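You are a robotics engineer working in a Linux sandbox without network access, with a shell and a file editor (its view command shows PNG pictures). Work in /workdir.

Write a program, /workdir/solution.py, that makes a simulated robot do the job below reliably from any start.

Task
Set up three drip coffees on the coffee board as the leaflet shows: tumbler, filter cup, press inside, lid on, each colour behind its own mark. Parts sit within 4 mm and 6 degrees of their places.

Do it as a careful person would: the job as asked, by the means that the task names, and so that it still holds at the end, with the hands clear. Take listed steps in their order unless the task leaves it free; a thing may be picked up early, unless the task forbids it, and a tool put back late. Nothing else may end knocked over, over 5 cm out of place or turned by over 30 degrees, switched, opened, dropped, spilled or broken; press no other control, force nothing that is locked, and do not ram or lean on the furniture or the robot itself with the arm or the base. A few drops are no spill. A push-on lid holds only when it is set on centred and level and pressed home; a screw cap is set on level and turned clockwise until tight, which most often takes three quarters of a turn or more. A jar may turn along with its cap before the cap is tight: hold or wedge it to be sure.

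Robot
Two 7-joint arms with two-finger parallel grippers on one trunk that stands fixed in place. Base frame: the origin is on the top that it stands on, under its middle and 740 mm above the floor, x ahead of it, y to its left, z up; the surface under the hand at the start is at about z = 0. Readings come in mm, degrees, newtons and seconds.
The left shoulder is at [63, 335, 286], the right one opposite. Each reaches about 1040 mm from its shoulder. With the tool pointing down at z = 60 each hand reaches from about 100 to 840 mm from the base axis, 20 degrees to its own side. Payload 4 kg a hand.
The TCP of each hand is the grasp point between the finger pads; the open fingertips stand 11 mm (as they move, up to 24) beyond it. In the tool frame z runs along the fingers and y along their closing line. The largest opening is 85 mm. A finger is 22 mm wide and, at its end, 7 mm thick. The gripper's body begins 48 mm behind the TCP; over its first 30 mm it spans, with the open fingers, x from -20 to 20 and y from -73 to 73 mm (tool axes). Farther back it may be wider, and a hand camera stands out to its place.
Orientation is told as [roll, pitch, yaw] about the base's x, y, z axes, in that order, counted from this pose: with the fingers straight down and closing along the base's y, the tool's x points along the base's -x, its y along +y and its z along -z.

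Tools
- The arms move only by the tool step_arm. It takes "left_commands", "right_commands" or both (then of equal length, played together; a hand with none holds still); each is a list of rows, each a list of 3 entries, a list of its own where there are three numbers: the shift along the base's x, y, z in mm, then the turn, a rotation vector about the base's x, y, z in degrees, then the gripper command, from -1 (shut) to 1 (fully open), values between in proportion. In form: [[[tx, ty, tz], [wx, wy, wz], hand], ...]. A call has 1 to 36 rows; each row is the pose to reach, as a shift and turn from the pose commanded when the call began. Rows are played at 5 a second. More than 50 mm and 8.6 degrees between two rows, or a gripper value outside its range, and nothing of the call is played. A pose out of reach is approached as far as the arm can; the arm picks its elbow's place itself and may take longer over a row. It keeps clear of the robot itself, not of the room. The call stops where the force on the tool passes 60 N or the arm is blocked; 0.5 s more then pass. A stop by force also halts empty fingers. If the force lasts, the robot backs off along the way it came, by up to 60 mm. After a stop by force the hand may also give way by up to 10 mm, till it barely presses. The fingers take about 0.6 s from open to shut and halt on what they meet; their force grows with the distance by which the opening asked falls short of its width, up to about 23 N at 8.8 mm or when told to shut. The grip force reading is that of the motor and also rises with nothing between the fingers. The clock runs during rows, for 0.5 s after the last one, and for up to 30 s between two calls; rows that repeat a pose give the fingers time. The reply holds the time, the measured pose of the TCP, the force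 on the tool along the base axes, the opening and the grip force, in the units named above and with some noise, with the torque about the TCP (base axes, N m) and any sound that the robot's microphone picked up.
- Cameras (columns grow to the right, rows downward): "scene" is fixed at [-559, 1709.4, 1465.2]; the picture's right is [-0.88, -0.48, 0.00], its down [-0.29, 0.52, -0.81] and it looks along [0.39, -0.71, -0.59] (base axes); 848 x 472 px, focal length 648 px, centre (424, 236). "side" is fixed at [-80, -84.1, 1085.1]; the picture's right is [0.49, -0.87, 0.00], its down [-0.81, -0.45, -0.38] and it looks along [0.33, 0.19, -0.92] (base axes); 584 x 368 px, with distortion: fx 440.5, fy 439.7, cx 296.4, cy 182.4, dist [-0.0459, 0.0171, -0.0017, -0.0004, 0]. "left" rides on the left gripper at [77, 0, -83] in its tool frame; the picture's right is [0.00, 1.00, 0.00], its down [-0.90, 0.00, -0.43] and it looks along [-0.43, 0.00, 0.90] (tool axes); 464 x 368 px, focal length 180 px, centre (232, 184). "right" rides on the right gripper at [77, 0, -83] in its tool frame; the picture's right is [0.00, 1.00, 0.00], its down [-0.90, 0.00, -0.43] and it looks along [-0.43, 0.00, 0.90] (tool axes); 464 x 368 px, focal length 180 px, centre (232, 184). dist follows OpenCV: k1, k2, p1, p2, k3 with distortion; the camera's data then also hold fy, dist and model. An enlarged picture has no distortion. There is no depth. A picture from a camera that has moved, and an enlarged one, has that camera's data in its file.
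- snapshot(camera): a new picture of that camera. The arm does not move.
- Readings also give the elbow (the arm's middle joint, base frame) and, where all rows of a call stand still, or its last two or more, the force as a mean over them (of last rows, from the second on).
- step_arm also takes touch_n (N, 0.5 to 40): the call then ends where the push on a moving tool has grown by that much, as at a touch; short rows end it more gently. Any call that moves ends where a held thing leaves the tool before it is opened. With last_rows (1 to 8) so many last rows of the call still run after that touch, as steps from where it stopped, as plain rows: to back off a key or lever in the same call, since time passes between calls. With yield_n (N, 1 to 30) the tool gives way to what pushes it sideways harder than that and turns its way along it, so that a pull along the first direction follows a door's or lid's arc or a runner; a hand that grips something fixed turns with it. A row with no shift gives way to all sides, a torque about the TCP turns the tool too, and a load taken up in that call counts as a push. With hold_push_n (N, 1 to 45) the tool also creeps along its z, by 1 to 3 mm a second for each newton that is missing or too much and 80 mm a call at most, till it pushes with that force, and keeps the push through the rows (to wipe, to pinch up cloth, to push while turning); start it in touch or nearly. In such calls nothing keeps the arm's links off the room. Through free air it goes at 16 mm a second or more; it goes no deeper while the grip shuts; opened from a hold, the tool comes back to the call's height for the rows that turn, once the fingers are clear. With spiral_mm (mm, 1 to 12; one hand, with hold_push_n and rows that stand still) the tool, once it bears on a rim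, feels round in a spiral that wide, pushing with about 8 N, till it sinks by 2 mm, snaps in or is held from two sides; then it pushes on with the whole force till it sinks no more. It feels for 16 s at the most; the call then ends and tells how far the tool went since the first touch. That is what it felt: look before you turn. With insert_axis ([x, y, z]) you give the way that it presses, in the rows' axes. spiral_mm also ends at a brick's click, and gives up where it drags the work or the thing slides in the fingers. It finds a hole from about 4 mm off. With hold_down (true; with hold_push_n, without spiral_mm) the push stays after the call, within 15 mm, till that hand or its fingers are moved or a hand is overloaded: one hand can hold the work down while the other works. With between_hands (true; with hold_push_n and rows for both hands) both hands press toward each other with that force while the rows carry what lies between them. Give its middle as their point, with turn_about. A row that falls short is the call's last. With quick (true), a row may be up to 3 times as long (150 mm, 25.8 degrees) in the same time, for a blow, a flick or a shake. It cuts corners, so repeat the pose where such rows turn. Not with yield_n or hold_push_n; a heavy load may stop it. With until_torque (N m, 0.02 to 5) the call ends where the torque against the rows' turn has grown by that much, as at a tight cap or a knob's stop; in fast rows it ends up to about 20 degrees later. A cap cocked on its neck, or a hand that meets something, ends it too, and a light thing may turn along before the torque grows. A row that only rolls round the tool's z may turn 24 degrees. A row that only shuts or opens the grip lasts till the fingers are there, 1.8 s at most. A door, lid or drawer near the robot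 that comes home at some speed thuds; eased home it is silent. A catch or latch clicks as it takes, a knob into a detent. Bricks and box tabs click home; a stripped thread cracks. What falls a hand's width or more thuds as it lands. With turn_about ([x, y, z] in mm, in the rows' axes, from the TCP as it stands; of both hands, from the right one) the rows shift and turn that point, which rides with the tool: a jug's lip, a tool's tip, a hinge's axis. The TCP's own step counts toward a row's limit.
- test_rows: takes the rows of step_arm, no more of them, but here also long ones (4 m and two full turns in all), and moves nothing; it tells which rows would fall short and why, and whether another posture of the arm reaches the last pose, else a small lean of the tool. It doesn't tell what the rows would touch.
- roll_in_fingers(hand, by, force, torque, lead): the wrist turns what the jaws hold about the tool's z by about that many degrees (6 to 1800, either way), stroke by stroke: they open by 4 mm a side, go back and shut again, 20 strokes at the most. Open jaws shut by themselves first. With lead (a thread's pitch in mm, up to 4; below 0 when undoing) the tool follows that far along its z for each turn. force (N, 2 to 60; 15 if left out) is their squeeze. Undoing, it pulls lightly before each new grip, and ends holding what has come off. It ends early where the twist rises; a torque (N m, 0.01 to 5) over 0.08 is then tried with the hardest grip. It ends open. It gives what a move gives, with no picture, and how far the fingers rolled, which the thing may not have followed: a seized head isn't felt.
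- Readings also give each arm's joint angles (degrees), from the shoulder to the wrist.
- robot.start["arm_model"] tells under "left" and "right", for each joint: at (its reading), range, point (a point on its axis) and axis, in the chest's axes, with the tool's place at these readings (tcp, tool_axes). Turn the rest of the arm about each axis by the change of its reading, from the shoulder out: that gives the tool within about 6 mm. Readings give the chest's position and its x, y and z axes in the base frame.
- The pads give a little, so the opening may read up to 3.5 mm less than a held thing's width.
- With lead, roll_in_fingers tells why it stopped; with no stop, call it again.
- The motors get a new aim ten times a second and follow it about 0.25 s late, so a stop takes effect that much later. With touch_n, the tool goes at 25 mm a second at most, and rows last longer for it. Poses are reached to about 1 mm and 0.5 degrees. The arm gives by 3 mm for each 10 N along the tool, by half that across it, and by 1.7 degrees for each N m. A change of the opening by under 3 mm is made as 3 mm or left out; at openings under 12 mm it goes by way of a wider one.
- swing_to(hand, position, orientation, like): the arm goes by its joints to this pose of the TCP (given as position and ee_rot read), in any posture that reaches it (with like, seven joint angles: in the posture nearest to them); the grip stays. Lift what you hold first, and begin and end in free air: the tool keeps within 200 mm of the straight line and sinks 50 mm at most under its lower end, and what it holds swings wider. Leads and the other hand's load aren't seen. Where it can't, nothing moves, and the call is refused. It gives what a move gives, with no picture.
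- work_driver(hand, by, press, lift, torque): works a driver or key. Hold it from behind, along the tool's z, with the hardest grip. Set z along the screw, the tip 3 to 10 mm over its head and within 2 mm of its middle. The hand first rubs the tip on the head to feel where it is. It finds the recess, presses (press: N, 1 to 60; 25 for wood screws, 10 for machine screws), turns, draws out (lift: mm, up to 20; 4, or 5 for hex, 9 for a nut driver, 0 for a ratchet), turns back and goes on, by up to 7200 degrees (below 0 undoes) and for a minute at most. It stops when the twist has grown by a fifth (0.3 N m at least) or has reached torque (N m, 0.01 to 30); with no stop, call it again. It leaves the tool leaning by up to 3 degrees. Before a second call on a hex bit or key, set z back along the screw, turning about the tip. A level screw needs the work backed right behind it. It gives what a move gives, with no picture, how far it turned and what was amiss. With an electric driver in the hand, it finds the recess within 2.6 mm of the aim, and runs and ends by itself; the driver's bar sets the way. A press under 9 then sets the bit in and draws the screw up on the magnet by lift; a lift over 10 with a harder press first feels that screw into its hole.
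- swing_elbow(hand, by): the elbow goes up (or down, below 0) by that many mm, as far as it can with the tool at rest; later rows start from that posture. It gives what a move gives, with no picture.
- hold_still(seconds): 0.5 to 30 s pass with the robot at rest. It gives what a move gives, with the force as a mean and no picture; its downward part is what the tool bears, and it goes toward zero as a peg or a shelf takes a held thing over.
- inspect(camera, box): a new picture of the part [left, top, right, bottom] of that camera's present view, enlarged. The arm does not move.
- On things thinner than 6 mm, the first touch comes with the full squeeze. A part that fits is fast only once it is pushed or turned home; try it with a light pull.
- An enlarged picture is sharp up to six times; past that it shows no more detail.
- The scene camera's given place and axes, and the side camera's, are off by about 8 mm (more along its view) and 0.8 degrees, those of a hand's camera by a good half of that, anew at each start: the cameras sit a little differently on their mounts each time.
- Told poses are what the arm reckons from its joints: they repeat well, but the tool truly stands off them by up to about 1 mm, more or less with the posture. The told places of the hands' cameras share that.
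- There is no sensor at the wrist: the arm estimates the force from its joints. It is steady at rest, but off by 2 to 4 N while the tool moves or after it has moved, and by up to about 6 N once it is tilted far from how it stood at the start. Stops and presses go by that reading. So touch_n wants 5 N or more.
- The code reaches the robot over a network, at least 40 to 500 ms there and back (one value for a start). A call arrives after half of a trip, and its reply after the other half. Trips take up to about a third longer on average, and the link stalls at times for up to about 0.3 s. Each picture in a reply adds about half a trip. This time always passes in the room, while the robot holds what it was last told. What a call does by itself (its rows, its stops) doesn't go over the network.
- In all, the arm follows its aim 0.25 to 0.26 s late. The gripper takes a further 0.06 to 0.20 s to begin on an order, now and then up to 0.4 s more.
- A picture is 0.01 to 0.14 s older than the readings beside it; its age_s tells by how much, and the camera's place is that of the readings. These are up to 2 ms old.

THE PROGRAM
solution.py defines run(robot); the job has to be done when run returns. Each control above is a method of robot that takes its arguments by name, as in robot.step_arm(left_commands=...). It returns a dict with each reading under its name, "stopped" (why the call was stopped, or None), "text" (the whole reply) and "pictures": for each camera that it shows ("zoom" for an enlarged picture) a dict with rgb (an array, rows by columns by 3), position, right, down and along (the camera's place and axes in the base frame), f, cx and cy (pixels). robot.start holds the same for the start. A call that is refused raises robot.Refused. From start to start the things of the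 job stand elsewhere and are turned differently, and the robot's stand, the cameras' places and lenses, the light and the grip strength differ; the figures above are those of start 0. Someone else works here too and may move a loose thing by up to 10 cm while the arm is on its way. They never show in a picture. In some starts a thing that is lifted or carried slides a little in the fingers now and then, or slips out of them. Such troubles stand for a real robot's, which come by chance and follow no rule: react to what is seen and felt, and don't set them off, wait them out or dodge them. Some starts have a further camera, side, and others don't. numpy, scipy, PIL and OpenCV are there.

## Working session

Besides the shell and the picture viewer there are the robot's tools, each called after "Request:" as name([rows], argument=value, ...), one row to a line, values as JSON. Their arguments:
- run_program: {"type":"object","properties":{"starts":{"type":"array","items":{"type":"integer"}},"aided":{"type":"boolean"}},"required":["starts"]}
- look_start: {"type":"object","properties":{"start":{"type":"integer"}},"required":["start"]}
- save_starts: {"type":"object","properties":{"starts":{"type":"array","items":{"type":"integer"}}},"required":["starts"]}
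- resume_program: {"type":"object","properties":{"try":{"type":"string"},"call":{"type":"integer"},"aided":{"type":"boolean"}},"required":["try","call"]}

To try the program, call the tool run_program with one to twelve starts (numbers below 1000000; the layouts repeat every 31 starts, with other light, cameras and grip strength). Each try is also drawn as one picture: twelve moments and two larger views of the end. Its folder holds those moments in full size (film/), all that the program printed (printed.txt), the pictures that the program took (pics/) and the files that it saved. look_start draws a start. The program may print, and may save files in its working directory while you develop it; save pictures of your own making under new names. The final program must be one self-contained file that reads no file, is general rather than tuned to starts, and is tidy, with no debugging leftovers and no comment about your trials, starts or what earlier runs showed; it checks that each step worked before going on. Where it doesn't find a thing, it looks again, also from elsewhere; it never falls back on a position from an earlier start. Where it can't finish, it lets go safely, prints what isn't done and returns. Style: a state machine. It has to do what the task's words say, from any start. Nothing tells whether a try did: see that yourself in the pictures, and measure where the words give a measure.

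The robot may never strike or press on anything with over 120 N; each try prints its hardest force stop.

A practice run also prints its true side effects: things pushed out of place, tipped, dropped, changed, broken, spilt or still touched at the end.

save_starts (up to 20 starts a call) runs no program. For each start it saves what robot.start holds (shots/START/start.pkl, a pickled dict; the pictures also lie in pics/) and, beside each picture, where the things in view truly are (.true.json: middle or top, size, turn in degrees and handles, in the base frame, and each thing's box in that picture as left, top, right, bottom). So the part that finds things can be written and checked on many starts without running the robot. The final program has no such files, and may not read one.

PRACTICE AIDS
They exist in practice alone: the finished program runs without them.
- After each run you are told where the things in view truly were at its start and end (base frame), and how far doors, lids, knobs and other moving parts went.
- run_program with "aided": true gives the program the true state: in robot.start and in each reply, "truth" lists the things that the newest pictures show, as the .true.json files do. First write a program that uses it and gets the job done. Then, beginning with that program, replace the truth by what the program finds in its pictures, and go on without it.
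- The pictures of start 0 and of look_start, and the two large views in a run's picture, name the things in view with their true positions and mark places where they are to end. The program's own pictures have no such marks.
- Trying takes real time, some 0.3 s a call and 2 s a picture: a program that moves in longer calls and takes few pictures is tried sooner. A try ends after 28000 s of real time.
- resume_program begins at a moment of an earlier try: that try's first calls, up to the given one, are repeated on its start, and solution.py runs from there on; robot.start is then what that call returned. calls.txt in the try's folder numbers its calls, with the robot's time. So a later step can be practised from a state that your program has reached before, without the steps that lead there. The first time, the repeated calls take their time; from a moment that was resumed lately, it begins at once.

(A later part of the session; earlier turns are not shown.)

```bash
cd /workdir && cat src/c_room.py
```

```text
# ------------------------------------------------------- the room and the ways

YAWS = np.arange(0.0, 360.0, 15.0)
LEAST_GAP = 4.0
OVERHEAD = 340.0                        # a height of the TCP that clears all on the table


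@dataclass(eq=False)
class Plan:
    """How one part is taken, and where it goes."""
    cost: float
    arm: Arm
    hold: Hold
    yaw: float
    foot: np.ndarray
    slot: int


def routes(start, end, low, empty):
    """Corners of routes between two polar poses, from this height up, with their prices, the plainest first."""
    middle = float(bearing(heading(end[0]) + heading(start[0]) + heading(0.0) * 1.5))
    start[0], end[0] = middle + wrap(start[0] - middle), middle + wrap(end[0] - middle)
    found = []
    for rise in (0, 25, 50, 80, 120, 160, 210, 270, 330):
        if rise and low + rise > 420.0:
            break
        plain = start + np.array([0, 0, 1 / 3, 2 / 3, 1, 1])[:, None] * (end - start)
        plain[1:5, 2] = np.maximum(low + rise, np.repeat([start[2], end[2]], 2))
        found.append((rise / 60, plain))
        for bulge, early in itertools.product((60, -60, 130, -130), (0, 1)):
            corners = plain.copy()
            corners[2 - early:4 + early, 1] += bulge
            found.append((rise / 60 + abs(bulge) / 90 + 2 * early, corners))
        for radius in (340.0, 250.0, 180.0):
            corners = plain.copy()
            corners[2:4, :2] = (start[0], radius), (end[0], radius)
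            found.append((rise / 60 + 800 / radius, corners))
    if empty and max(abs(start[4]), abs(end[4])) > 10:
        upright = np.ones((6, 5))
        upright[1:5, 4] = 0.0
        found += [(price + 0.7, corners * upright) for price, corners in found]
    return sorted(found, key=lambda route: route[0])


class Room:
    """What is known to stand about, and the poses and ways that keep clear of it."""

    def __init__(self, arms):
        self.arms = arms
        self.wall = None                # bearing and distance of the table's edge at the wall
        self.leaflet = None             # [x, y, yaw], its y axis pointing to its back
        self.board = None               # [x, y, yaw], its y axis pointing away from the marks
        self.marks = ("first", "second", "third")   # the colour of each mark, once it is read
        self.table = None               # a polygon that is known to be table
        self.parts = []

    def other(self, arm):
        return next(a for a in self.arms if a is not arm)

    def slot(self, index, z=0.0):
        return to_base(self.board, at_height(RECESSES, z))[index]

    def stack(self, index):
        return sorted((part for part in self.parts if part.slot == index), key=lambda part: part.kind.seat)

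    def wanted(self):
        """The steps of the leaflet that are not done, in their order, as (kind, slot)."""
        return [(kind, slot) for kind in ORDER for slot in range(3)
                if not any(part.kind is kind and part.seated for part in self.stack(slot))]

    def fitting(self, kind, slot):
        """The parts that can be used for a step."""
        return ([part for part in self.stack(slot) if part.kind is kind]
                or [part for part in self.parts if part.kind is kind and part.slot is None
                    and part.colour in (None, self.marks[slot])])

    def explains(self, point):
        """Whether a known part stands at a point of the table."""
        return any(norm((part.middle - point)[:2]) < part.kind.radius + 12 for part in self.parts)

    def missing(self):
        """The parts that are not known, as (kind, colour)."""
        missing = [(kind, colour if kind.coloured else None) for kind in ORDER for colour in COLOURS]
        for part in self.parts:
            missing.remove((part.kind, part.colour))
        return missing

    def add(self, part):
        """Note a part that was found; a loose one of the same sort that it must be is dropped."""
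        if part is None or any(norm(known.middle - part.middle) < 30 for known in self.parts):
            return
        same = [known for known in self.parts if known.name == part.name]
        loose = [known for known in same if known.slot is None]
        if len(same) >= (1 if part.kind.coloured else 3):
            if not loose:
                return
            self.parts.remove(min(loose, key=lambda known: norm(known.foot - part.foot)))
        self.parts.append(part)

    def place(self, kind, slot):
        """Where the foot of a part belongs: on the axis of what takes it."""
        under = [part for part in self.stack(slot) if part.kind is (TUMBLER if kind is CUP else CUP)]
        return at_height(under[0].foot if under and kind is not TUMBLER else self.slot(slot), kind.seat)

    def move_board(self, frame):
        """Take the board, and what stands on it, to be at a new frame."""
        for part in self.parts:
            if part.slot is not None:
                part.foot = to_base(frame, to_frame(self.board, part.foot)[None])[0]
        self.board = frame

    def leaflet_gap(self, points):
        local = to_frame(self.leaflet, points)
        face = unit(np.array([0.0, -LEAFLET_TOP, LEAFLET_RUN]))
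        return np.maximum(box_gap(local, (*-LEAFLET_HALF, -50.0), (*LEAFLET_HALF, LEAFLET_TOP)),
                          (local + [0.0, LEAFLET_HALF[1], 0.0]) @ face)

    def gap(self, points, skip=()):
        """Distance of points from the furniture, the mast and the parts."""
        gaps = [box_gap(points, *MAST_BRACKET)] + [rod_gap(points, a, b) - r for a, b, r in MAST]
        if self.wall is not None:
            gaps.append(self.wall[1] - 15.0 - points @ heading(self.wall[0]))
        if self.leaflet is not None:
            gaps.append(self.leaflet_gap(points) - 8.0)
        if self.board is not None and "board" not in skip:
            gaps.append(box_gap(to_frame(self.board, points), (*-BOARD_HALF, -50.0), (*BOARD_HALF, BOARD_TOP)))
        gaps += [part_gap(points, part) for part in self.parts if part not in skip]
        return np.min(gaps, 0)

    def clearance(self, arm, poses, opening, hold=None, skip=(), resting=False):
        """The least distance of the arm and its load from anything else, for each pose.

        With resting, the other arm is taken to stand at its place of rest.
        """
        balls = hand_balls(opening)
        hand = len(balls)
        if hold is not None:
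            balls, skip = np.vstack([balls, hold.balls()]), (*skip, hold.part)
        points, radii = from_tool(poses, balls[:, :3]), balls[:, 3]
        p = arm.posture(poses)
        wrist, elbow = p["wrist"][..., None, :], p["elbow"][..., None, :]
        own = np.minimum(rod_gap(points, arm.shoulder * [1, 1, 0], arm.shoulder) - 48.0,
                         rod_gap(points, arm.shoulder, elbow) - 58.0) - radii
        table = points[..., :hand, 2] - radii[:hand] + 8.0
        share = np.linspace(0, 0.75, 4)[:, None]
        points = np.concatenate([points, elbow + share * (wrist - elbow),
                                 elbow + share[1:] * (arm.shoulder - elbow)], -2)
        radii = np.concatenate([radii, np.full(7, 80.0)])
        other = self.other(arm)
        rods = other.rods(other.rest if resting else None)
        gaps = np.min([self.gap(points, skip)] + [rod_gap(points, a, b) - r for a, b, r in rods], 0)
        return np.min([(gaps - radii).min(-1), own.min(-1), table.min(-1)], 0)

    def cost(self, arm, poses, opening, **known):
        """How awkward poses are; infinite where they are out of reach or not clear."""
        cost = arm.strain(poses)
        within = np.isfinite(cost)
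        if within.any():
            gap = self.clearance(arm, poses[within], opening, **known)
            cost[within] += np.where(gap < LEAST_GAP, np.inf, 2.0 * np.clip(1 - gap / 35.0, 0, 1) ** 2)
        return cost

    def over_things(self, poses, hold):
        """How far a held part travels over other things."""
        below = at_height(from_tool(poses, hold.foot[None])[:, 0], 4.0)
        over = self.gap(below, (hold.part,)) < hold.part.kind.radius
        return norm(np.diff(below, axis=0)) @ over[1:]

    def ways(self, arm, start, goal, opening, hold=None, **known):
        """Clear ways (up, across, down) between two poses, the best first.

        An empty hand goes high; a load is carried low and round other things.
        """
        ends = self.clearance(arm, np.array([start, goal]), opening, hold, **known)
        found = []
        low = (min if hold else max)(start[2], goal[2])
        for price, corners in routes(arm.polar(start), arm.polar(goal), low, hold is None):
            while found and found[0][0] <= price + 0.5:
                yield found.pop(0)[1]
            legs = [arm.sweep(a, b) for a, b in zip(corners, corners[1:])]
            legs = [legs[0], np.vstack(legs[1:-1]), legs[-1]]
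            poses = np.vstack(legs)
            if not arm.passes(poses):
                continue
            gap = self.clearance(arm, poses, opening, hold, **known)
            marks = from_tool(poses, np.array([np.zeros(3), LENS]))
            wanted = np.min([ends[i] - 1 + 0.15 * norm(marks - marks[i]).max(-1) for i in (0, -1)], 0).clip(None, 30.0)
            if (gap >= np.minimum(wanted, 8.0)).all():
                price += np.max(wanted - gap).clip(0) / 4 + (self.over_things(poses, hold) / 50 if hold else 0.0)
                found.append((price, [leg for leg in legs if np.ptp(leg, axis=0).max() > 0.3]))
                found.sort(key=lambda way: way[0])
        for _, legs in found:
            yield legs

    def choose_rest(self, arm):
        """A pose of rest, folded up high and turned away from the work."""
        angles = np.arange(-150.0, 151.0, 10.0)
        poses = np.column_stack([at_height(arm.shoulder + 250.0 * heading(angles), OVERHEAD + 20),
                                 angles - 180.0, 0 * angles])
        away = np.abs(angles - np.sign(arm.shoulder[1]) * 65.0)
        if self.wall is not None:
            away += np.where(poses[:, :3] @ heading(self.wall[0]) > self.wall[1] - 170.0, 500.0, 0.0)
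        away += np.where(np.abs(poses[:, 1]) < abs(arm.shoulder[1]), 300.0, 0.0)
        return poses[np.argmin(away)]

    def viewpoints(self, arm, point, height, turn=None, side=0):
        """Poses at about this height that show a point from above, the best first.

        With turn, the wrist is rolled about so far; with side (1 or -1), the camera is to a side of the board's line.
        """
        dx, dy, lift, yaw = grid(*[(-160, -80, -40, 0, 40, 80, 160)] * 2, (0, 60, 130), YAWS).T
        poses = np.column_stack([point[0] + dx, point[1] + dy, height + lift, yaw, 0 * yaw])
        poses = poses[in_view(poses, point)]
        sight = unit(from_tool(poses, LENS[None])[:, 0] - point)
        price = 12.0 * (1 - sight @ unit(UP + 0.4 * side * heading(self.board[2] + 90.0))) + (poses[:, 2] - height) / 70
        roll = arm.posture(poses)["roll"]
        price += np.abs(roll - arm.roll) / 300 if turn is None else np.abs(roll - turn) / 25
        best = np.argsort(price + arm.strain(poses))[:400]
        price = price[best] + self.cost(arm, poses[best], FULL_OPEN, resting=True)
        return [poses[best[i]] for i in np.argsort(price)[:12] if np.isfinite(price[i])]

    def taking(self, hold, yaws):
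        """Poses to take a part at: hovering, and round it."""
        part, side = hold.part, heading(np.asarray(yaws) + 90.0)
        foot = part.foot + part.grip.height * side * (side @ part.axis)[..., None]
        grasp = hold.pose(foot, yaws, np.degrees(np.arctan2(heading(yaws) @ part.axis, part.axis[2])))
        return moved(grasp, UP * (part.overlap + 38.0)), grasp

    def setting(self, hold, foot, yaws):
        """Poses to set a part down at: with the place in sight, just over it, and down."""
        part, kind = hold.part, hold.part.kind
        down = hold.pose(foot + UP * kind.drop(hold.tilt), yaws, hold.tilt)
        entry = kind.entry if foot[2] > 1 else 0.0
        height, aside = 32.0 if foot[2] > BOARD_TOP else part.overlap + 20.0, 0.0
        if not part.astray:
            lens = from_tool(hold.pose(np.zeros(3), 180.0), LENS[None])[0]
            slope = min((lens[0] - r) / (lens[2] - low) for r, low, _ in kind.outline)
            aside = max(0.0, lens[0] - slope * (lens[2] + height) + 30.0)
        sight = moved(down, UP * (entry + height) + aside * heading(yaws))
        return sight, moved(down, UP * (entry + 10.0)), down

    def taking_costs(self, arm, hold, yaws):
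        part = hold.part
        skip = (part, *(self.stack(part.slot) if part.slot is not None else ()))
        hover, grasp = self.taking(hold, yaws)
        askew = np.abs(heading(yaws + 90.0) @ part.axis)
        cost = np.where(askew < 0.22, (askew / 0.12) ** 2, np.inf)
        cost += self.cost(arm, np.array([hover, (hover + grasp) / 2, grasp]), part.opening, skip=skip,
                          resting=True).max(0)
        return cost + sum((abs(lean - hold.lean) < 3) + 2.0 * (np.abs(wrap(yaws - yaw)) < 20)
                          for tried, lean, yaw in part.tried if tried is arm)

    def setting_costs(self, arm, hold, foot, slot):
        skip = ("board", *self.stack(slot)) if slot is not None else ()
        sight, over, down = self.setting(hold, foot, YAWS)
        grip = hold.part.grip
        passing = moved(over, UP * 22.0)
        carried = self.cost(arm, np.array([sight, (sight + passing) / 2, passing]), grip.width, hold=hold,
                            skip=skip, resting=True).max(0)
        opened = self.cost(arm, np.array([moved(down, UP * 70.0), over, down]), grip.release,
                           skip=(*skip, hold.part), resting=True).max(0)
        return np.maximum(carried, opened)

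    def grasps(self, part, foot, slot):
        """Ways to bring a part to a foot, as (cost, arm, hold, yaw to take, yaw to set), the best first."""
        found, yaws = [], YAWS + bearing(part.axis)
        for arm, hold in itertools.product(self.arms, Hold.choices(part)):
            if part.kind is PRESS and (slot is not None or part.slot is not None) and abs(hold.lean) > 10:
                continue
            take = self.taking_costs(arm, hold, yaws)
            if np.isfinite(take).any():
                put = self.setting_costs(arm, hold, foot, slot)
                _, grasp = self.taking(hold, yaws)
                steep = np.maximum(np.abs(grasp[:, 4]), abs(hold.lean + hold.tilt)) / 22.0
                across = max(0.0, -part.foot[1] / arm.shoulder[1])
                total = (take + put.min() + steep ** 2 + np.abs(arm.posture(grasp)["roll"]) / 900.0 + 3.0 * across
                         + 25.0 * (abs(hold.tilt) > part.grip.slack + 1))
                found += [(total[i], arm, hold, yaws[i], YAWS[put.argmin()])
                          for i in np.argsort(total)[:3] if np.isfinite(total[i])]
        return sorted(found, key=lambda way: way[0])

    def plan(self, part, foot, slot):
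        """The best of these for which there is a clear way there and on, or None."""
        for cost, arm, hold, yaw, onward in self.grasps(part, foot, slot)[:12]:
            hover, _ = self.taking(hold, yaw)
            sight, _, _ = self.setting(hold, foot, onward)
            there = self.ways(arm, arm.rest, hover, part.opening, resting=True)
            on = self.ways(arm, hover, sight, part.grip.width, hold=hold, resting=True)
            if next(there, None) is not None and next(on, None) is not None:
                return Plan(cost, arm, hold, yaw, foot, slot)
        return None

    def free_spots(self, part):
        """Free places on the table, among the things that stand on it, the nearest first."""
        spots = at_height(grid(np.arange(100, 700, 40), np.arange(-700, 700, 40)), 0.0)
        inside = np.array([cv2.pointPolygonTest(self.table, spot[:2], True) > 0 for spot in spots])
        bases = np.min([norm(spots - arm.shoulder * [1, 1, 0]) for arm in self.arms], 0)
        free = self.gap(spots + 15.0 * UP, (part,)) - part.kind.radius
        price = norm(spots - part.foot) / 150 + 3 * np.clip(1 - free / 90, 0, 1) + np.clip(330 - bases, 0, None) / 25
        return [spots[i] for i in np.argsort(price) if inside[i] and free[i] > 30]

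    def plan_aside(self, part):
        """Bring a part to a free spot."""
        return next(filter(None, (self.plan(part, spot, None) for spot in self.free_spots(part)[:60:4])), None)

    def neighbours(self, part):
        """The loose parts that stand close to one, the nearest first."""
        gaps = {other: part_gap(part.middle, other) - part.kind.radius for other in self.parts
                if other is not part and other.slot is None}
        return sorted((other for other in gaps if gaps[other] < 45.0), key=gaps.get)

    def plan_by_stages(self, part, foot, slot):
        """Bring a part to a free spot from which it can go on to its place."""
        for spot in self.free_spots(part)[:40:2]:
            origin = part.foot, part.slot
            part.foot, part.slot = spot, None
            onward = self.plan(part, foot, slot)
            part.foot, part.slot = origin
            plan = onward and self.plan(part, spot, None)
            if plan:
                return plan
        return None
```

```bash
cd /workdir && cat src/g_job.py
```

```text
# -------------------------------------------------------------------- the job

FAST, CARRY, SLOW = 220.0, 130.0, 45.0  # mm a second
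MOST_SETBACKS = 14                      # in a row, with no further part in its place
MOST_STEPS = 600


class Job:
    """The state machine: each state is a method that returns the next one."""

    def __init__(self, robot):
        self.robot = robot
        self.arms = [Arm(robot, "left"), Arm(robot, "right")]
        self.room = Room(self.arms)
        self.views = []                 # the newest wide pictures
        self.blobs = []                 # where they show something on the table
        self.plan = None
        self.lost = None                # where a part that is missing was last
        self.doubt = False              # whether the board and the stacks want another look
        self.setbacks = 0
        self.fewest_wanted = 3 * len(ORDER)

    def run(self):
        state = self.survey
        for _ in range(MOST_STEPS):
            try:
                state = state()
            except (Trouble, self.robot.Refused) as trouble:
                print(f"{state.__name__}: {trouble}")
                self.setbacks += 1
                state = self.recover
            if state is None or self.setbacks > MOST_SETBACKS:
                break
        self.finish()

    # ---- eyes

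    def view_of(self, arm, picture):
        view = View(picture, arm, self.arms)
        arm.aim = view.tool
        return view

    def snapshot(self, arm):
        return self.view_of(arm, self.robot.snapshot(camera=arm.name)["pictures"][arm.name])

    def zoom(self, arm, *balls):
        """An enlarged picture that holds these balls (centre, radius)."""
        points = np.concatenate([circle(c, axis, r, 0.0, 12)[0] for c, r in balls for axis in np.eye(3)])
        d = ((points - arm.position) @ arm.axes - LENS) @ LENS_AXES - arm.mount[:3]
        pixels = (d[:, :2] / np.maximum(d[:, 2:], 20.0) * arm.focal + arm.picture / 2).clip(0, arm.picture)
        half = arm.picture / 2 * np.clip(np.max(np.ptp(pixels, axis=0) / arm.picture), 1 / 6, 1.0)
        centre = np.clip((pixels.min(0) + pixels.max(0)) / 2, half, arm.picture - half)
        box = np.r_[centre - half, centre + half].round(2).tolist()
        return self.view_of(arm, self.robot.inspect(camera=arm.name, box=box)["pictures"]["zoom"])

    def nearest_arms(self, point):
        return sorted(self.arms, key=lambda arm: norm(arm.shoulder - point) - norm(arm.position - arm.rest[:3]) / 3)

    def go_and_see(self, arm, point, height, **how):
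        """Bring an arm's camera over a point."""
        if arm.asked < FULL_OPEN:
            arm.fingers(FULL_OPEN)
        return any(self.travel(arm, pose) for pose in self.room.viewpoints(arm, point, height, **how))

    def watch(self, point, radius, side=0):
        """An enlarged picture of a place from over it, or from a side (1 or -1)."""
        height = max(230.0, point[2] + 110.0)
        there = [arm for arm in self.arms if not side and in_view(arm.pose, point) and arm.pose[2] < height + 80
                 and unit(from_tool(arm.pose, LENS[None])[0] - point)[2] > 0.85]
        for arm in there or self.nearest_arms(point):
            if there or self.go_and_see(arm, point, height, side=side):
                return self.zoom(arm, (point, radius))
        raise Trouble("no hand can be brought over a place to look at it")

    def look_round(self, place):
        """Wide pictures of a place on the table, from two sides."""
        for arm in self.nearest_arms(place):
            side = np.copysign(1.0, arm.roll)
            views = [self.snapshot(arm) for roll in (75, -75)
                     if self.go_and_see(arm, at_height(place, 0.0), 290.0, turn=side * roll)]
            if views:
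                return views
        return []

    def opaque(self, but=()):
        return [part for part in self.room.parts if part.kind is not TUMBLER and part not in but]

    def check_hold(self, arm, *balls):
        """Measure the part in the fingers, in a picture that holds these balls too."""
        load = arm.load
        view = self.zoom(arm, (load.middle, load.kind.radius + 18), *balls)
        hold, score = measure_hold(view, arm.hold)
        print("DEV hold", hold.part.name, hold.foot - arm.hold.foot, round(hold.lean - arm.hold.lean, 1), round(score, 2))
        if score > 0.35:
            arm.hold = hold
        elif self.plan.slot is not None:
            raise Trouble(f"the {hold.part.name} cannot be made out in the fingers")
        return view

    def forget(self, part, place):
        print(f"the {part.name} is not where it was")
        self.room.parts.remove(part)
        self.lost = place

    def look_at_seat(self, part, side=0):
        return measure_seat(self.watch(part.middle, part.kind.radius + 22, side), part, self.opaque([part]))

    def verify(self, part):
        """See how a part sits in its stack, from other sides too if in doubt.  False if it is gone."""
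        place, best = self.room.place(part.kind, part.slot), None
        for side in (0, 1, -1):
            found, score = self.look_at_seat(part, side)
            off = found.foot - place
            print("DEV seat", part.name, off, round(found.tilt, 1), round(score, 2))
            if score > 0.5 and norm(off[:2]) < (4.0 if part.seated else 3.0) and off[2] < 3.0 and found.tilt < 4.0:
                if not part.seated:
                    part.foot, part.seated = at_height(found.foot, part.kind.seat), True
                return True
            best = found if score > 0.5 else best
        if best is None:
            self.forget(part, part.foot)
            return False
        print(f"the {part.name} does not sit well")
        part.foot, part.seated = best.foot, False
        self.setbacks += 1
        return True

    # ---- moves

    @staticmethod
    def guarded(arm, stop):
        if arm.hold is not None and not arm.holds:
            raise Trouble(f"the {arm.hold.part.name} left the fingers")
        if stop:
            raise Trouble(f"the {arm.name} arm was stopped: {stop}")

    def travel(self, arm, goal, alone=True):
        """Go to a pose by a clear way, with the other arm at rest.  False if there is none."""
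        other = self.room.other(arm)
        if alone and norm(other.position - other.rest[:3]) > 15 and not self.travel(other, other.rest, alone=False):
            raise Trouble(f"the {other.name} arm finds no way to its place of rest")
        arm.raise_elbow()
        opening = arm.opening if arm.hold else max(arm.opening, arm.asked)
        for legs in itertools.islice(self.room.ways(arm, arm.pose, goal, opening, arm.hold), 6):
            if not legs or arm.reaches(legs):
                for leg in legs:
                    self.guarded(arm, arm.follow(leg, CARRY if arm.hold else FAST))
                return norm(arm.position - goal[:3]) < 5
        return False

    @staticmethod
    def put_down(arm):
        """Lower whatever is still in the fingers till it bears, and take the hand off it."""
        if arm.opening > 3.0:
            arm.rise(-arm.load.lowest - 6.0, 25.0, touch_n=7)
            arm.fingers(min(FULL_OPEN, max(arm.hold.part.grip.release, arm.opening + 14.0)))
        arm.hold = None
        arm.rise(70.0)

    # ---- states: getting to know the room

    def survey(self):
        """Look all round from high up, for the leaflet, the wall and the board."""
        room = self.room
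        for arm in self.arms:
            high = arm.polar(arm.pose)
            high[2] = OVERHEAD + 10
            for radius in (high[1], min(high[1], 420.0 - 50.0 * min(self.setbacks, 3))):
                high[1] = radius
                self.guarded(arm, arm.follow(arm.sweep(arm.polar(arm.pose), high), FAST))
        self.views = []
        for arm in self.arms:
            place = arm.polar(arm.pose)
            for turn in sorted((-45.0, -135.0, -225.0, -315.0), key=lambda t: abs(t - place[3])):
                self.guarded(arm, arm.follow(arm.sweep(arm.polar(arm.pose), np.r_[place[:3], turn, 0.0]), FAST))
                self.views.append(self.snapshot(arm))
            measure_wood(arm, self.views)
        leaflet, board = find_leaflet(self.views), find_board(self.views)
        if leaflet is None or board is None:
            raise Trouble("the leaflet or the board is not in sight")
        room.leaflet, room.board, room.wall = leaflet, board, find_wall(self.views, leaflet)
        for arm in self.arms:
            arm.rest = room.choose_rest(arm)
        return self.calibrate

    def calibrate(self):
        """Find on the board how the next camera sits on its hand, and read the marks."""
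        room = self.room
        arm = next(arm for arm in self.arms if not arm.mount.any())
        centre, side = at_height(room.board, BOARD_TOP), np.copysign(1.0, arm.roll)
        views = [self.zoom(arm, (centre, 125.0)) for roll, height in ((115, 250), (40, 150), (-40, 240), (-115, 160))
                 if self.go_and_see(arm, centre, height + 10.0 * (self.setbacks % 3), turn=side * roll)]
        if len(views) < 3:
            raise Trouble(f"the {arm.name} hand cannot be brought over the board")
        mount, board, scores = calibrate(views, room.board)
        marks = read_marks(views, board)
        print("DEV calibrate", arm.name, np.round(mount, 2).tolist(), board, np.round(scores, 2).tolist(), marks)
        if min(scores) < 0.5 or sorted(marks) != sorted(COLOURS):
            board = find_board(self.look_round(centre), room.board)
            room.board = room.board if board is None else board
            raise Trouble(f"the {arm.name} camera cannot make out the board and its marks")
        arm.mount, room.board, room.marks = mount, board, marks
        for view in self.views:
            view.mount = view.arm.mount
        return self.find_parts if room.other(arm).mount.any() else self.calibrate

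    def find_parts(self):
        """Look closely at everything that stands on the table and is not known yet."""
        room = self.room
        blobs, table = find_blobs(self.views, room)
        room.table = table if room.table is None else room.table
        self.blobs = sorted(blobs, key=lambda blob: -bearing(blob) if self.lost is None else norm(blob - self.lost))
        for blob, side in itertools.product(self.blobs, (0, 1)):
            if room.missing() and not room.explains(blob):
                part = identify(self.watch(at_height(blob, 30.0), 85.0, side), at_height(blob, 0.0), 36.0, self.opaque())
                print("DEV blob", blob, part and (part.name, part.foot))
                room.add(part)
        return self.find_strays

    def find_strays(self):
        """Look for missing parts in any pose: at the spots left over, on the board and on the stacks."""
        room = self.room
        places = []
        for slot, middle in enumerate(to_base(room.board, at_height(RECESSES * [1, 0], 0.0))):
            places.append((middle, 60.0, (0.0, 11.0, BOARD_TOP)))
            places += [(part.foot + UP * part.kind.height, 24.0, (-4.0,)) for part in room.stack(slot)[:2][-1:]]
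        if self.lost is not None:
            places.sort(key=lambda place: norm(place[0] - self.lost))
        spots = [(at_height(blob, 0.0), 52.0, (0.0,)) for blob in self.blobs if not room.explains(blob)]
        for base, reach, floors in spots + places:
            if room.missing():
                views = [self.watch(base + 35.0 * UP, reach + 50.0, side) for side in (1, -1)]
                for kind, colour in room.missing():
                    part, score = find_fallen(views, kind, base, reach, floors, room.parts)
                    print("DEV stray", kind.name, base, part.middle, round(part.tilt), round(score, 2))
                    if score > 0.6:
                        part.colour = colour
                        room.add(part)
        self.lost = None
        return self.choose

    def search(self):
        """Take new wide pictures, first of where a part was last, then of the whole table."""
        room = self.room
        self.setbacks += 1 if self.lost is not None else 3
        room.parts = [part for part in room.parts
                      if part.slot is not None or self.lost is not None and norm((part.foot - self.lost)[:2]) > 120]
        places = [self.lost] if self.lost is not None else [
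            arm.shoulder + heading(bearing(at_height(room.board, 0) - arm.shoulder) + np.sign(arm.shoulder[1]) * turn)
            * (270.0 + 40.0 * (self.setbacks % 4)) for arm in self.arms for turn in (10, 65)]
        self.views = [view for place in places for view in self.look_round(place)]
        if not self.views:
            self.lost = None
            raise Trouble("no hand can be brought over the table to search it")
        return self.find_parts

    def inspect(self):
        """Look at the top of each stack; if none is where it was, the board is looked for first."""
        room = self.room
        stacks = [room.stack(slot)[::-1] for slot in range(3)]
        if not any(self.look_at_seat(stack[0])[1] > 0.5 for stack in stacks if stack):
            frame = room.board
            for side in (0, 1, -1):
                board, score = measure_board(self.watch(at_height(frame, BOARD_TOP), 150.0, side), frame, room.parts)
                print("DEV inspect", board - room.board, round(score, 2))
                if score > 0.7:
                    room.move_board(board)
                    break
                board = find_board(self.look_round(at_height(room.board, 0.0)), room.board)
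                frame = room.board if board is None else board
        for stack in stacks:
            any(self.verify(part) for part in stack)
        self.doubt = False
        return self.choose

    # ---- states: one part

    def choose(self):
        """Plan the next step of the leaflet, with the parts nearest the board first."""
        room, self.plan = self.room, None
        wanted = room.wanted()
        if self.doubt:
            return self.inspect
        if not wanted:
            return None
        jobs = [(part, slot) for kind, slot in wanted if kind is wanted[0][0] for part in room.fitting(kind, slot)]
        if self.lost is not None or not jobs:
            return self.search
        jobs.sort(key=lambda job: (norm(job[0].foot[:2] - room.board[:2]), -norm(job[0].foot - room.slot(job[1]))))
        plans = itertools.chain((room.plan_aside(part) for part in room.parts if part.astray),
                                (planner(part, room.place(part.kind, slot), slot)
                                 for planner in (room.plan, room.plan_by_stages)
                                 for part, slot in jobs if not part.astray),
                                (room.plan_aside(other) for part, _ in jobs for other in room.neighbours(part)))
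        self.plan = next(filter(None, plans), None)
        if self.plan is None:
            print(f"no clear way to bring a {wanted[0][0].name} to the board")
            return self.search
        return self.approach

    def approach(self):
        """Hover over the part and measure it."""
        arm, hold = self.plan.arm, self.plan.hold
        part, planned = hold.part, hold.part.foot
        part.tried.append((arm, hold.lean, self.plan.yaw))
        arm.asked = part.opening
        if not self.travel(arm, self.room.taking(hold, self.plan.yaw)[0]):
            raise Trouble(f"no way to the {part.name}")
        view = self.zoom(arm, (part.middle, part.kind.radius + 30))
        if part.astray:
            found, score = part, still_lies(view, part)
            print("DEV lies", part.name, arm.name, arm.pose, hold.lean, round(score, 2))
        else:
            found, score = locate(view, part.kind, part.foot, 16.0, self.opaque([part]))
            score *= likeness(view, found) if part.slot is None else 1.0
        if score < 0.45 or found.colour != part.colour:
            self.forget(part, part.foot)
            return self.choose
        part.foot = found.foot
        return self.take if norm(part.foot - planned) < 6 else self.choose

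    def take(self):
        """Go down round the part, check that it is between the fingers, grip and lift it."""
        arm, hold = self.plan.arm, self.plan.hold
        part = hold.part
        hover, grasp = self.room.taking(hold, self.plan.yaw)
        self.guarded(arm, arm.follow(np.array([moved(hover, -10 * UP), grasp]), 100.0, touch_n=12))
        if not part.astray:
            view = self.zoom(arm, (part.middle, part.kind.radius + 22))
            found, score = locate(view, part.kind, part.foot, 8.0, self.opaque([part]))
            print("DEV take", part.name, arm.name, part.foot, found.foot - part.foot, round(score, 2), view.tool[0] - grasp[:3])
            if score < 0.4 or norm(found.foot - part.foot) > 3.5:
                raise Trouble(f"the {part.name} is not between the fingers")
            tcp, axes = view.tool
            hold = Hold(part, (part.foot - tcp) @ axes * [1, 0, 1], hold.axis)
        arm.fingers(0.0)
        print("DEV grip", part.name, arm.opening, arm.force)
        if abs(arm.opening - part.grip.width) > 4.5:
            raise Trouble(f"the fingers closed to {arm.opening} mm, not on the {part.name}")
        arm.hold, arm.slipped = hold, False
        lift = 20.0 + (part.overlap if part.slot is None else part.kind.entry)
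        if part.slot is not None:
            part.foot, part.slot = at_height(part.foot, 0.0), None
        self.guarded(arm, arm.rise(lift, SLOW))
        return self.carry

    def carry(self):
        """Bring the part to where its place is in sight."""
        plan, arm = self.plan, self.plan.arm
        costs = self.room.setting_costs(arm, arm.hold, plan.foot, plan.slot)
        sights, _, downs = self.room.setting(arm.hold, plan.foot, YAWS)
        for i in np.argsort(costs + np.abs(arm.posture(downs)["roll"] - arm.roll) / 400)[:5]:
            plan.yaw = YAWS[i]
            if np.isfinite(costs[i]) and self.travel(arm, sights[i]):
                return self.stand_up if arm.hold.part.astray else self.align
        raise Trouble(f"no way to carry the {arm.hold.part.name} on")

    def stand_up(self):
        """Stand a part that was astray on the table, from where it is taken like any other."""
        part = self.plan.hold.part
        self.put_down(self.plan.arm)
        part.foot, part.axis = self.plan.foot, UP
        return self.choose

    def align(self):
        """Measure the place and the part in the fingers, and bring one over the other."""
        room, plan, arm = self.room, self.plan, self.plan.arm
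        part = arm.hold.part
        view = self.check_hold(arm, (plan.foot + UP * part.kind.entry, 95.0 if part.kind is TUMBLER else 42.0))
        if plan.slot is not None:
            if part.kind is TUMBLER:
                board, score = measure_board(view, room.board, [arm.load] + [p for p in room.parts if p is not part])
                print("DEV board", board - room.board, round(score, 2))
                if score > 0.5:
                    room.move_board(board)
            else:
                under = room.stack(plan.slot)[0 if part.kind is CUP else 1]
                found, score = locate(view, under.kind, under.foot, 8.0, [arm.load])
                print("DEV under", under.name, found.foot - under.foot, found.foot - room.slot(plan.slot, under.kind.seat), round(score, 2))
                if score > 0.5:
                    under.foot = found.foot
            if score <= 0.5:
                self.doubt = True
                raise Trouble(f"the place for the {part.name} is not where it was")
            plan.foot = room.place(part.kind, plan.slot)
        _, over, _ = room.setting(arm.hold, plan.foot, plan.yaw)
        self.guarded(arm, arm.follow(np.array([moved(over, 22.0 * UP), moved(over, 8.0 * UP), over]), 70.0))
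        return self.set_down

    def set_down(self):
        """Lower the part till it is felt to bear at the height of its seat."""
        room, plan, arm = self.room, self.plan, self.plan.arm
        part = arm.hold.part
        for _ in range(5):
            view = self.check_hold(arm)
            _, over, down = room.setting(arm.hold, plan.foot, plan.yaw)
            off = view.tool[0] - over[:3]
            if norm(off) < 2.5:
                if not arm.follow(np.array([moved(over, -4.0 * UP), moved(down, 9.0 * UP)]), 25.0, touch_n=7):
                    arm.line(moved(down, -4.0 * UP), 7.0, touch_n=6)
                high = arm.position[2] - down[2]
                print("DEV down", part.name, off, arm.position - down[:3], arm.force)
                self.guarded(arm, None)
                if high < 3.0:
                    return self.let_go
                print(f"the {part.name} bears {high:.1f} mm too high")
            self.guarded(arm, arm.line(over, SLOW))
        self.doubt = True
        raise Trouble(f"the {part.name} does not go into its place")

    def let_go(self):
        """Open the fingers and lift the hand off."""
        plan, arm = self.plan, self.plan.arm
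        part, arm.hold = arm.hold.part, None
        part.foot, part.slot = plan.foot, plan.slot
        arm.fingers(part.grip.release)
        self.guarded(arm, arm.rise(70.0))
        return self.choose if part.slot is None else self.check

    def check(self):
        """See that the part sits in its place."""
        self.verify(self.plan.hold.part)
        wanted = len(self.room.wanted())
        if wanted < self.fewest_wanted:
            self.fewest_wanted, self.setbacks = wanted, 0
        self.doubt |= wanted == 0
        return self.choose

    # ---- states: troubles, and the end

    def recover(self):
        """Get the hands free and up after a trouble."""
        room, plan = self.room, self.plan
        if room.board is None:
            return self.survey
        if not all(arm.mount.any() for arm in self.arms):
            return self.calibrate
        if plan is None:
            return self.choose
        arm, part = plan.arm, plan.hold.part
        if arm.hold is None:
            if room.clearance(arm, arm.pose[None], arm.opening)[0] < 20.0:
                arm.fingers(max(arm.opening, part.opening))
                arm.rise(60.0)
            return self.choose
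        arm.fingers(0.0)
        foot = arm.load.foot
        near = plan.slot is not None and norm(foot[:2] - plan.foot[:2]) < 25.0
        if not arm.holds:
            self.put_down(arm)
            self.doubt |= norm(foot[:2] - room.board[:2]) < BOARD_HALF[0] + 90.0
            if near:
                part.foot, part.slot = plan.foot, plan.slot
                return self.check
            self.forget(part, foot)
            return self.choose
        if near:
            self.guarded(arm, arm.rise(plan.foot[2] + part.kind.entry + 32.0 - foot[2], SLOW))
        for spot in room.free_spots(part)[self.setbacks:][:30]:
            if np.isfinite(room.setting_costs(arm, arm.hold, spot, None)).any():
                plan.foot, plan.slot = spot, None
                return self.carry
        return None

    def finish(self):
        """Put down what is held, take the hands away, and tell what is not done."""
        for arm in self.arms:
            try:
                if arm.hold is not None:
                    self.put_down(arm)
                if arm.rest is not None:
                    self.travel(arm, arm.rest, alone=False)
            except (Trouble, self.robot.Refused) as trouble:
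                print(f"finish: {trouble}")
        for kind, slot in self.room.wanted():
            print(f"not done: the {kind.name} behind the {self.room.marks[slot]} mark")
        if not self.room.wanted():
            print("the stacks could not be looked over at the end" if self.doubt else "three drip coffees are set up")


def run(robot):
    Job(robot).run()
```

```bash
cd /workdir && cat src/d_view.py src/e_find.py
```

```text
# --------------------------------------------------------------- the pictures


class View:
    """A picture from a hand's camera, with the robot as it stood then."""

    def __init__(self, picture, arm, arms):
        self.rgb = cv2.GaussianBlur(picture["rgb"].astype(np.float32), (0, 0), 0.8)
        self.arm, self.mount, self.opening = arm, arm.mount, arm.opening
        self.told = (np.array(picture["position"]),
                     np.column_stack([picture["right"], picture["down"], picture["along"]]))
        self.f, self.centre = picture["f"], np.array([picture["cx"], picture["cy"]])
        rods = [rod for a in arms for rod in a.rods()[:3 if a is arm else 5]] + list(MAST)
        self.robot = np.array([[*(a + (b - a) * t), r] for a, b, r in rods
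                               for t in np.linspace(0, 1, 2 + int(norm(b - a) / r))])

    def camera(self, mount=None):
        """The camera's true place and axes."""
        mount = self.mount if mount is None else mount
        position, axes = self.told
        return position + axes @ mount[:3], axes @ Rotation.from_rotvec(mount[3:], degrees=True).as_matrix()

    @property
    def tool(self):
        """The TCP and the tool's axes, as the camera's told place gives them."""
        axes = self.told[1] @ LENS_AXES.T
        return self.told[0] - axes @ LENS, axes

    @property
    def tones(self):
        """Redness, yellowness and brightness of each pixel, against those of the table's wood."""
        r, g, b = np.moveaxis(np.log(self.rgb + 4.0), -1, 0)
        return np.stack([r - g, g - b, (r + g + b) / 3], -1) - self.arm.wood.astype(np.float32)

    def project(self, points, mount=None):
        position, axes = self.camera(mount)
        d = (points - position) @ axes
        return d[..., :2] / np.maximum(d[..., 2:], 1.0) * self.f + self.centre

    def scale(self, point):
        """Pixels to the millimetre at a point."""
        position, axes = self.camera()
        return self.f / max((point - position) @ axes[:, 2], 1.0)

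    def inside(self, pixels, margin=2.0):
        return ((pixels > margin) & (pixels < np.array(self.rgb.shape[1::-1]) - margin)).all(-1)

    def sample(self, pixels, image=None):
        image = self.rgb if image is None else image
        flat = (pixels.reshape(-1, 2) - 0.5).clip(-5, 5000).astype(np.float32)
        rows = np.resize(flat, (1 + len(flat) // 1000, 1000, 2))
        values = cv2.remap(image, rows, None, cv2.INTER_LINEAR, borderMode=cv2.BORDER_REPLICATE)
        return values.reshape(-1, *image.shape[2:])[:len(flat)].reshape(pixels.shape[:-1] + image.shape[2:])

    def sees(self, points, parts=()):
        """Whether points lie in the picture and are not hidden by the robot or these parts."""
        position, _ = self.camera()
        seen = self.inside(self.project(points))
        rays = position - points[seen]
        length = norm(rays)[:, None]
        hidden = self.behind_hand(points[seen])
        along = np.clip(-(rays / length) @ (self.robot[:, :3] - position).T, 0, length)
        hidden |= (norm(self.robot[:, :3] - position) ** 2 - along ** 2 < self.robot[:, 3] ** 2).any(-1)
        for part in parts:
            close = rod_gap(part.middle, points[seen], position) < 60
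            steps = points[seen][close, None] + (rays / length)[close, None] * np.arange(3.0, 220.0, 3.0)[:, None]
            hidden[close] |= within(steps, part).any(-1)
        seen[seen] = ~hidden
        return seen

    def masked(self, image):
        """An image of this view, set to zero where the robot is and along its border."""
        position, axes = self.camera()
        height, width = image.shape
        pixels = grid(np.arange(2, height, 4), np.arange(2, width, 4))[:, ::-1]
        rays = unit(np.column_stack([(pixels - self.centre) / self.f, np.ones(len(pixels))]) @ axes.T)
        free = self.sees(position + rays * (position[2] / np.maximum(-rays[:, 2:], 0.3)))
        free = cv2.resize(free.reshape(len(range(2, height, 4)), -1).astype(np.float32), (width, height))
        return np.pad((image * (free > 0.9))[1:-1, 1:-1], 1).astype(np.float32)

    def behind_hand(self, points):
        tcp, axes = self.tool
        eye = (self.camera()[0] - tcp) @ axes
        rays = (points - tcp) @ axes - eye
        rays = np.where(np.abs(rays) < 1e-6, 1e-6, rays)
        pad, tip = self.opening / 2, fingertip(self.opening)
        boxes = [((-12.5, pad - 1.0, tip - 45), (12.5, pad + 15.5, tip + 2)),
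                 ((-21.0, pad + 3.0, tip - 62), (21.0, pad + 36.0, tip - 36)),
                 ((-21.0, 0.4 * pad + 8.0, -60), (21.0, pad + 42.0, tip - 50)),
                 ((-21.0, 0.0, -80), (21.0, 60.0, -48)), ((-38.0, 0.0, -140), (38.0, 40.0, -66))]
        hidden = np.zeros(len(points), bool)
        for (low, high), side in itertools.product(boxes, (1, -1)):
            t = (np.array([low, high])[:, None] * [1, side, 1] - eye) / rays
            enter, leave = t.min(0).max(-1), t.max(0).min(-1)
            hidden |= (enter < leave) & (enter < 1) & (leave > 0)
        return hidden


# ----------------------------------------------------------- finding the room


def is_wood(tones):
    return (np.abs(tones[..., 0]) < 0.085) & (np.abs(tones[..., 1] - 0.02) < 0.2)


def is_grey(tones):
    return (np.abs(tones[..., 0] + 0.24) < 0.11) & (tones[..., 1] < -0.22)


def colour_of(tones):
    """The colour that most of these tones show."""
    redness, yellowness = np.median(tones.reshape(-1, 3), 0)[:2]
    return "red" if redness > 0.28 and yellowness < 0.1 else "gold" if yellowness > -0.08 else "silver"


def measure_wood(arm, views):
    arm.wood = np.zeros(3)
    tones = np.concatenate([view.tones[:240:3, ::3].reshape(-1, 3) for view in views if view.arm is arm])
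    wood = np.array([0.24, 0.44, 0.0])
    for spread in (0.15, 0.1, 0.06):
        like = (np.abs(tones - wood)[:, :2] < [spread, 1.6 * spread]).all(-1)
        wood = np.median(tones[like], 0) if like.any() else wood
    arm.wood = wood


def best_frame(maps, frames, steps, probes, weights):
    """The level frame whose weighted probes gather most from the maps of the views."""
    for shrink in (2.0, 5.0, 12.0, None):
        scores = np.concatenate([
            sum(view.sample(view.project(points), image) @ weights for view, image in maps)
            for points in (to_base(some, probes) for some in np.array_split(frames, 1 + len(frames) // 4000))])
        best = frames[scores.argmax()]
        if shrink is None:
            return best, scores.max()
        frames = best + grid(*[np.arange(-3, 4)] * 3) * steps / shrink


def find_leaflet(views):
    """The leaflet's frame, from the pale slanted face."""
    def face(across, up):
        return np.column_stack([across, LEAFLET_RUN * up - LEAFLET_HALF[1], LEAFLET_TOP * up])

    inner = face(*grid(np.linspace(-195, 195, 9), np.linspace(0.05, 0.95, 5)).T)
    outer = np.vstack([face(*grid([-228, 228], np.linspace(0.05, 0.95, 7)).T),
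                       face(*grid(np.linspace(-195, 195, 9), [1.07]).T),
                       at_height(grid(np.linspace(-195, 195, 13), [-LEAFLET_HALF[1] - 16]), 0.0)])
    maps = [(v, v.masked(np.where(is_grey(t), t[..., 2] > 0.0, -1.0))) for v in views for t in [v.tones]]
    frames = grid(np.arange(150, 1000, 30), np.arange(-900, 901, 30), np.arange(-60, 61, 10))
    frames[:, 2] += bearing(frames) - 90.0
    frames = frames[np.abs(norm(frames[:, :2]) - 700) < 330]
    frame, score = best_frame(maps, frames, np.array([30, 30, 10]), np.vstack([inner, outer]),
                              np.r_[np.full(len(inner), 1 / len(inner)), np.full(len(outer), -1 / len(outer))])
    return frame if score > 1.5 else None


def find_wall(views, leaflet):
    """Bearing and distance of the table's edge behind the leaflet."""
    maps = [(v, v.masked(is_wood(t) - 1.0 * (t[..., 0] < -0.36))) for v in views for t in [v.tones]]
    back, angle = grid(np.arange(70, 420, 8), leaflet[2] + 90.0 + np.arange(-30, 31, 1.5)).T
    frames = np.column_stack([leaflet[:2] + back[:, None] * heading(angle)[:, :2], angle])
    probes = at_height(grid([-14, 14], np.arange(-900, 901, 20)), 0.0)
    frame, _ = best_frame(maps, frames, np.array([8, 8, 1.5]), probes, -np.sign(probes[:, 0]))
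    return frame[2], float(frame[:2] @ heading(frame[2])[:2])


def find_board(views, near=None):
    """The board's rough frame, from its dark top and the side that bears the marks."""
    inner = grid(np.linspace(-158, 158, 9), [-20, 20, 44])
    inner = np.vstack([inner, grid([-158, -52, 52, 158], [-44])])
    outer = np.vstack([grid(np.linspace(-158, 158, 9), [-74, 74]), grid([-189, 189], np.linspace(-44, 44, 5))])
    tones = [view.tones for view in views]
    maps = [(v, v.masked(np.where(is_grey(t) & (t[..., 2] < 0.2), 1.0, -1.0))) for v, t in zip(views, tones)]
    frames = (grid(np.arange(0, 750, 20), np.arange(-650, 651, 20), np.arange(0, 180, 10)) if near is None
              else near + grid(np.arange(-120, 121, 12), np.arange(-120, 121, 12), np.arange(-42, 43, 6)))
    frame, score = best_frame(maps, frames, np.array([20, 20, 10]), at_height(np.vstack([inner, outer]), BOARD_TOP),
                              np.r_[np.full(len(inner), 1 / len(inner)), np.full(len(outer), -1 / len(outer))])
    marked = [(v, v.masked(1.0 * ((t[..., 0] > 0.25) | is_grey(t) & (t[..., 2] > 0.25)))) for v, t in zip(views, tones)]
    strip = at_height(grid(np.arange(-135, 136, 5), np.arange(-53, -24, 4)), BOARD_TOP)
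    sides = [frame, frame + [0, 0, 180]]
    counts = [sum(v.sample(v.project(to_base(side, strip)), image).sum() for v, image in marked) for side in sides]
    return sides[int(np.argmax(counts))] if score > 0.9 and max(counts) > 2 * min(counts) + 10 else None


def find_blobs(views, room):
    """Places on the table where something stands, and a polygon round the bare wood."""
    xs, ys = np.arange(-60, 1050, 5.0), np.arange(-1000, 1000, 5.0)
    points = at_height(grid(xs, ys), 12.0)
    foreign, weight = np.zeros((2, len(points)))
    for view in views:
        eye = view.camera()[0]
        sight = view.sample(view.project(points), view.masked(np.where(is_wood(view.tones), -1.0, 1.0)))
        trust = np.abs(sight) * ((eye[2] - 12.0) / norm(points - eye)) ** 4
        if room.leaflet is not None:
            trust *= np.all([room.leaflet_gap(points + (eye - points) * z / eye[2]) > 8 for z in range(0, 260, 25)], 0)
        for part in room.parts:
            if part.slot is not None:
                trust *= rod_gap(part.middle, points, eye) > part.kind.radius + 14
        foreign += trust * (sight > 0)
        weight += trust
    known = (weight > 0.04).reshape(len(xs), -1)
    share = (foreign / np.maximum(weight, 1e-6)).reshape(known.shape)
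    wood = known & (share < 0.4)
    patches, _ = ndimage.label(ndimage.binary_opening(wood, iterations=2))
    largest = patches == 1 + np.bincount(patches.ravel())[1:].argmax() if patches.any() else known
    table = cv2.convexHull(points[largest.ravel(), :2].astype(np.float32))
    fixed = np.minimum(room.gap(points + 5.0 * UP, room.parts),
                       np.min([norm(points - a.shoulder * [1, 1, 0]) - 55 for a in room.arms], 0))
    depth = ndimage.gaussian_filter(5.0 * ndimage.distance_transform_edt(
        known & (share > 0.6) & (fixed.reshape(known.shape) > 4)), 1.0)
    peaks = ((depth == ndimage.maximum_filter(depth, 7)) & (depth > 8) & (depth < 55)).ravel()
    blobs = []
    for i in sorted(np.flatnonzero(peaks), key=lambda i: -depth.flat[i]):
        if cv2.pointPolygonTest(table, points[i, :2], True) > 12 and all(norm(points[i] - b) > 42 for b in blobs):
            blobs.append(points[i])
    return blobs, table
```

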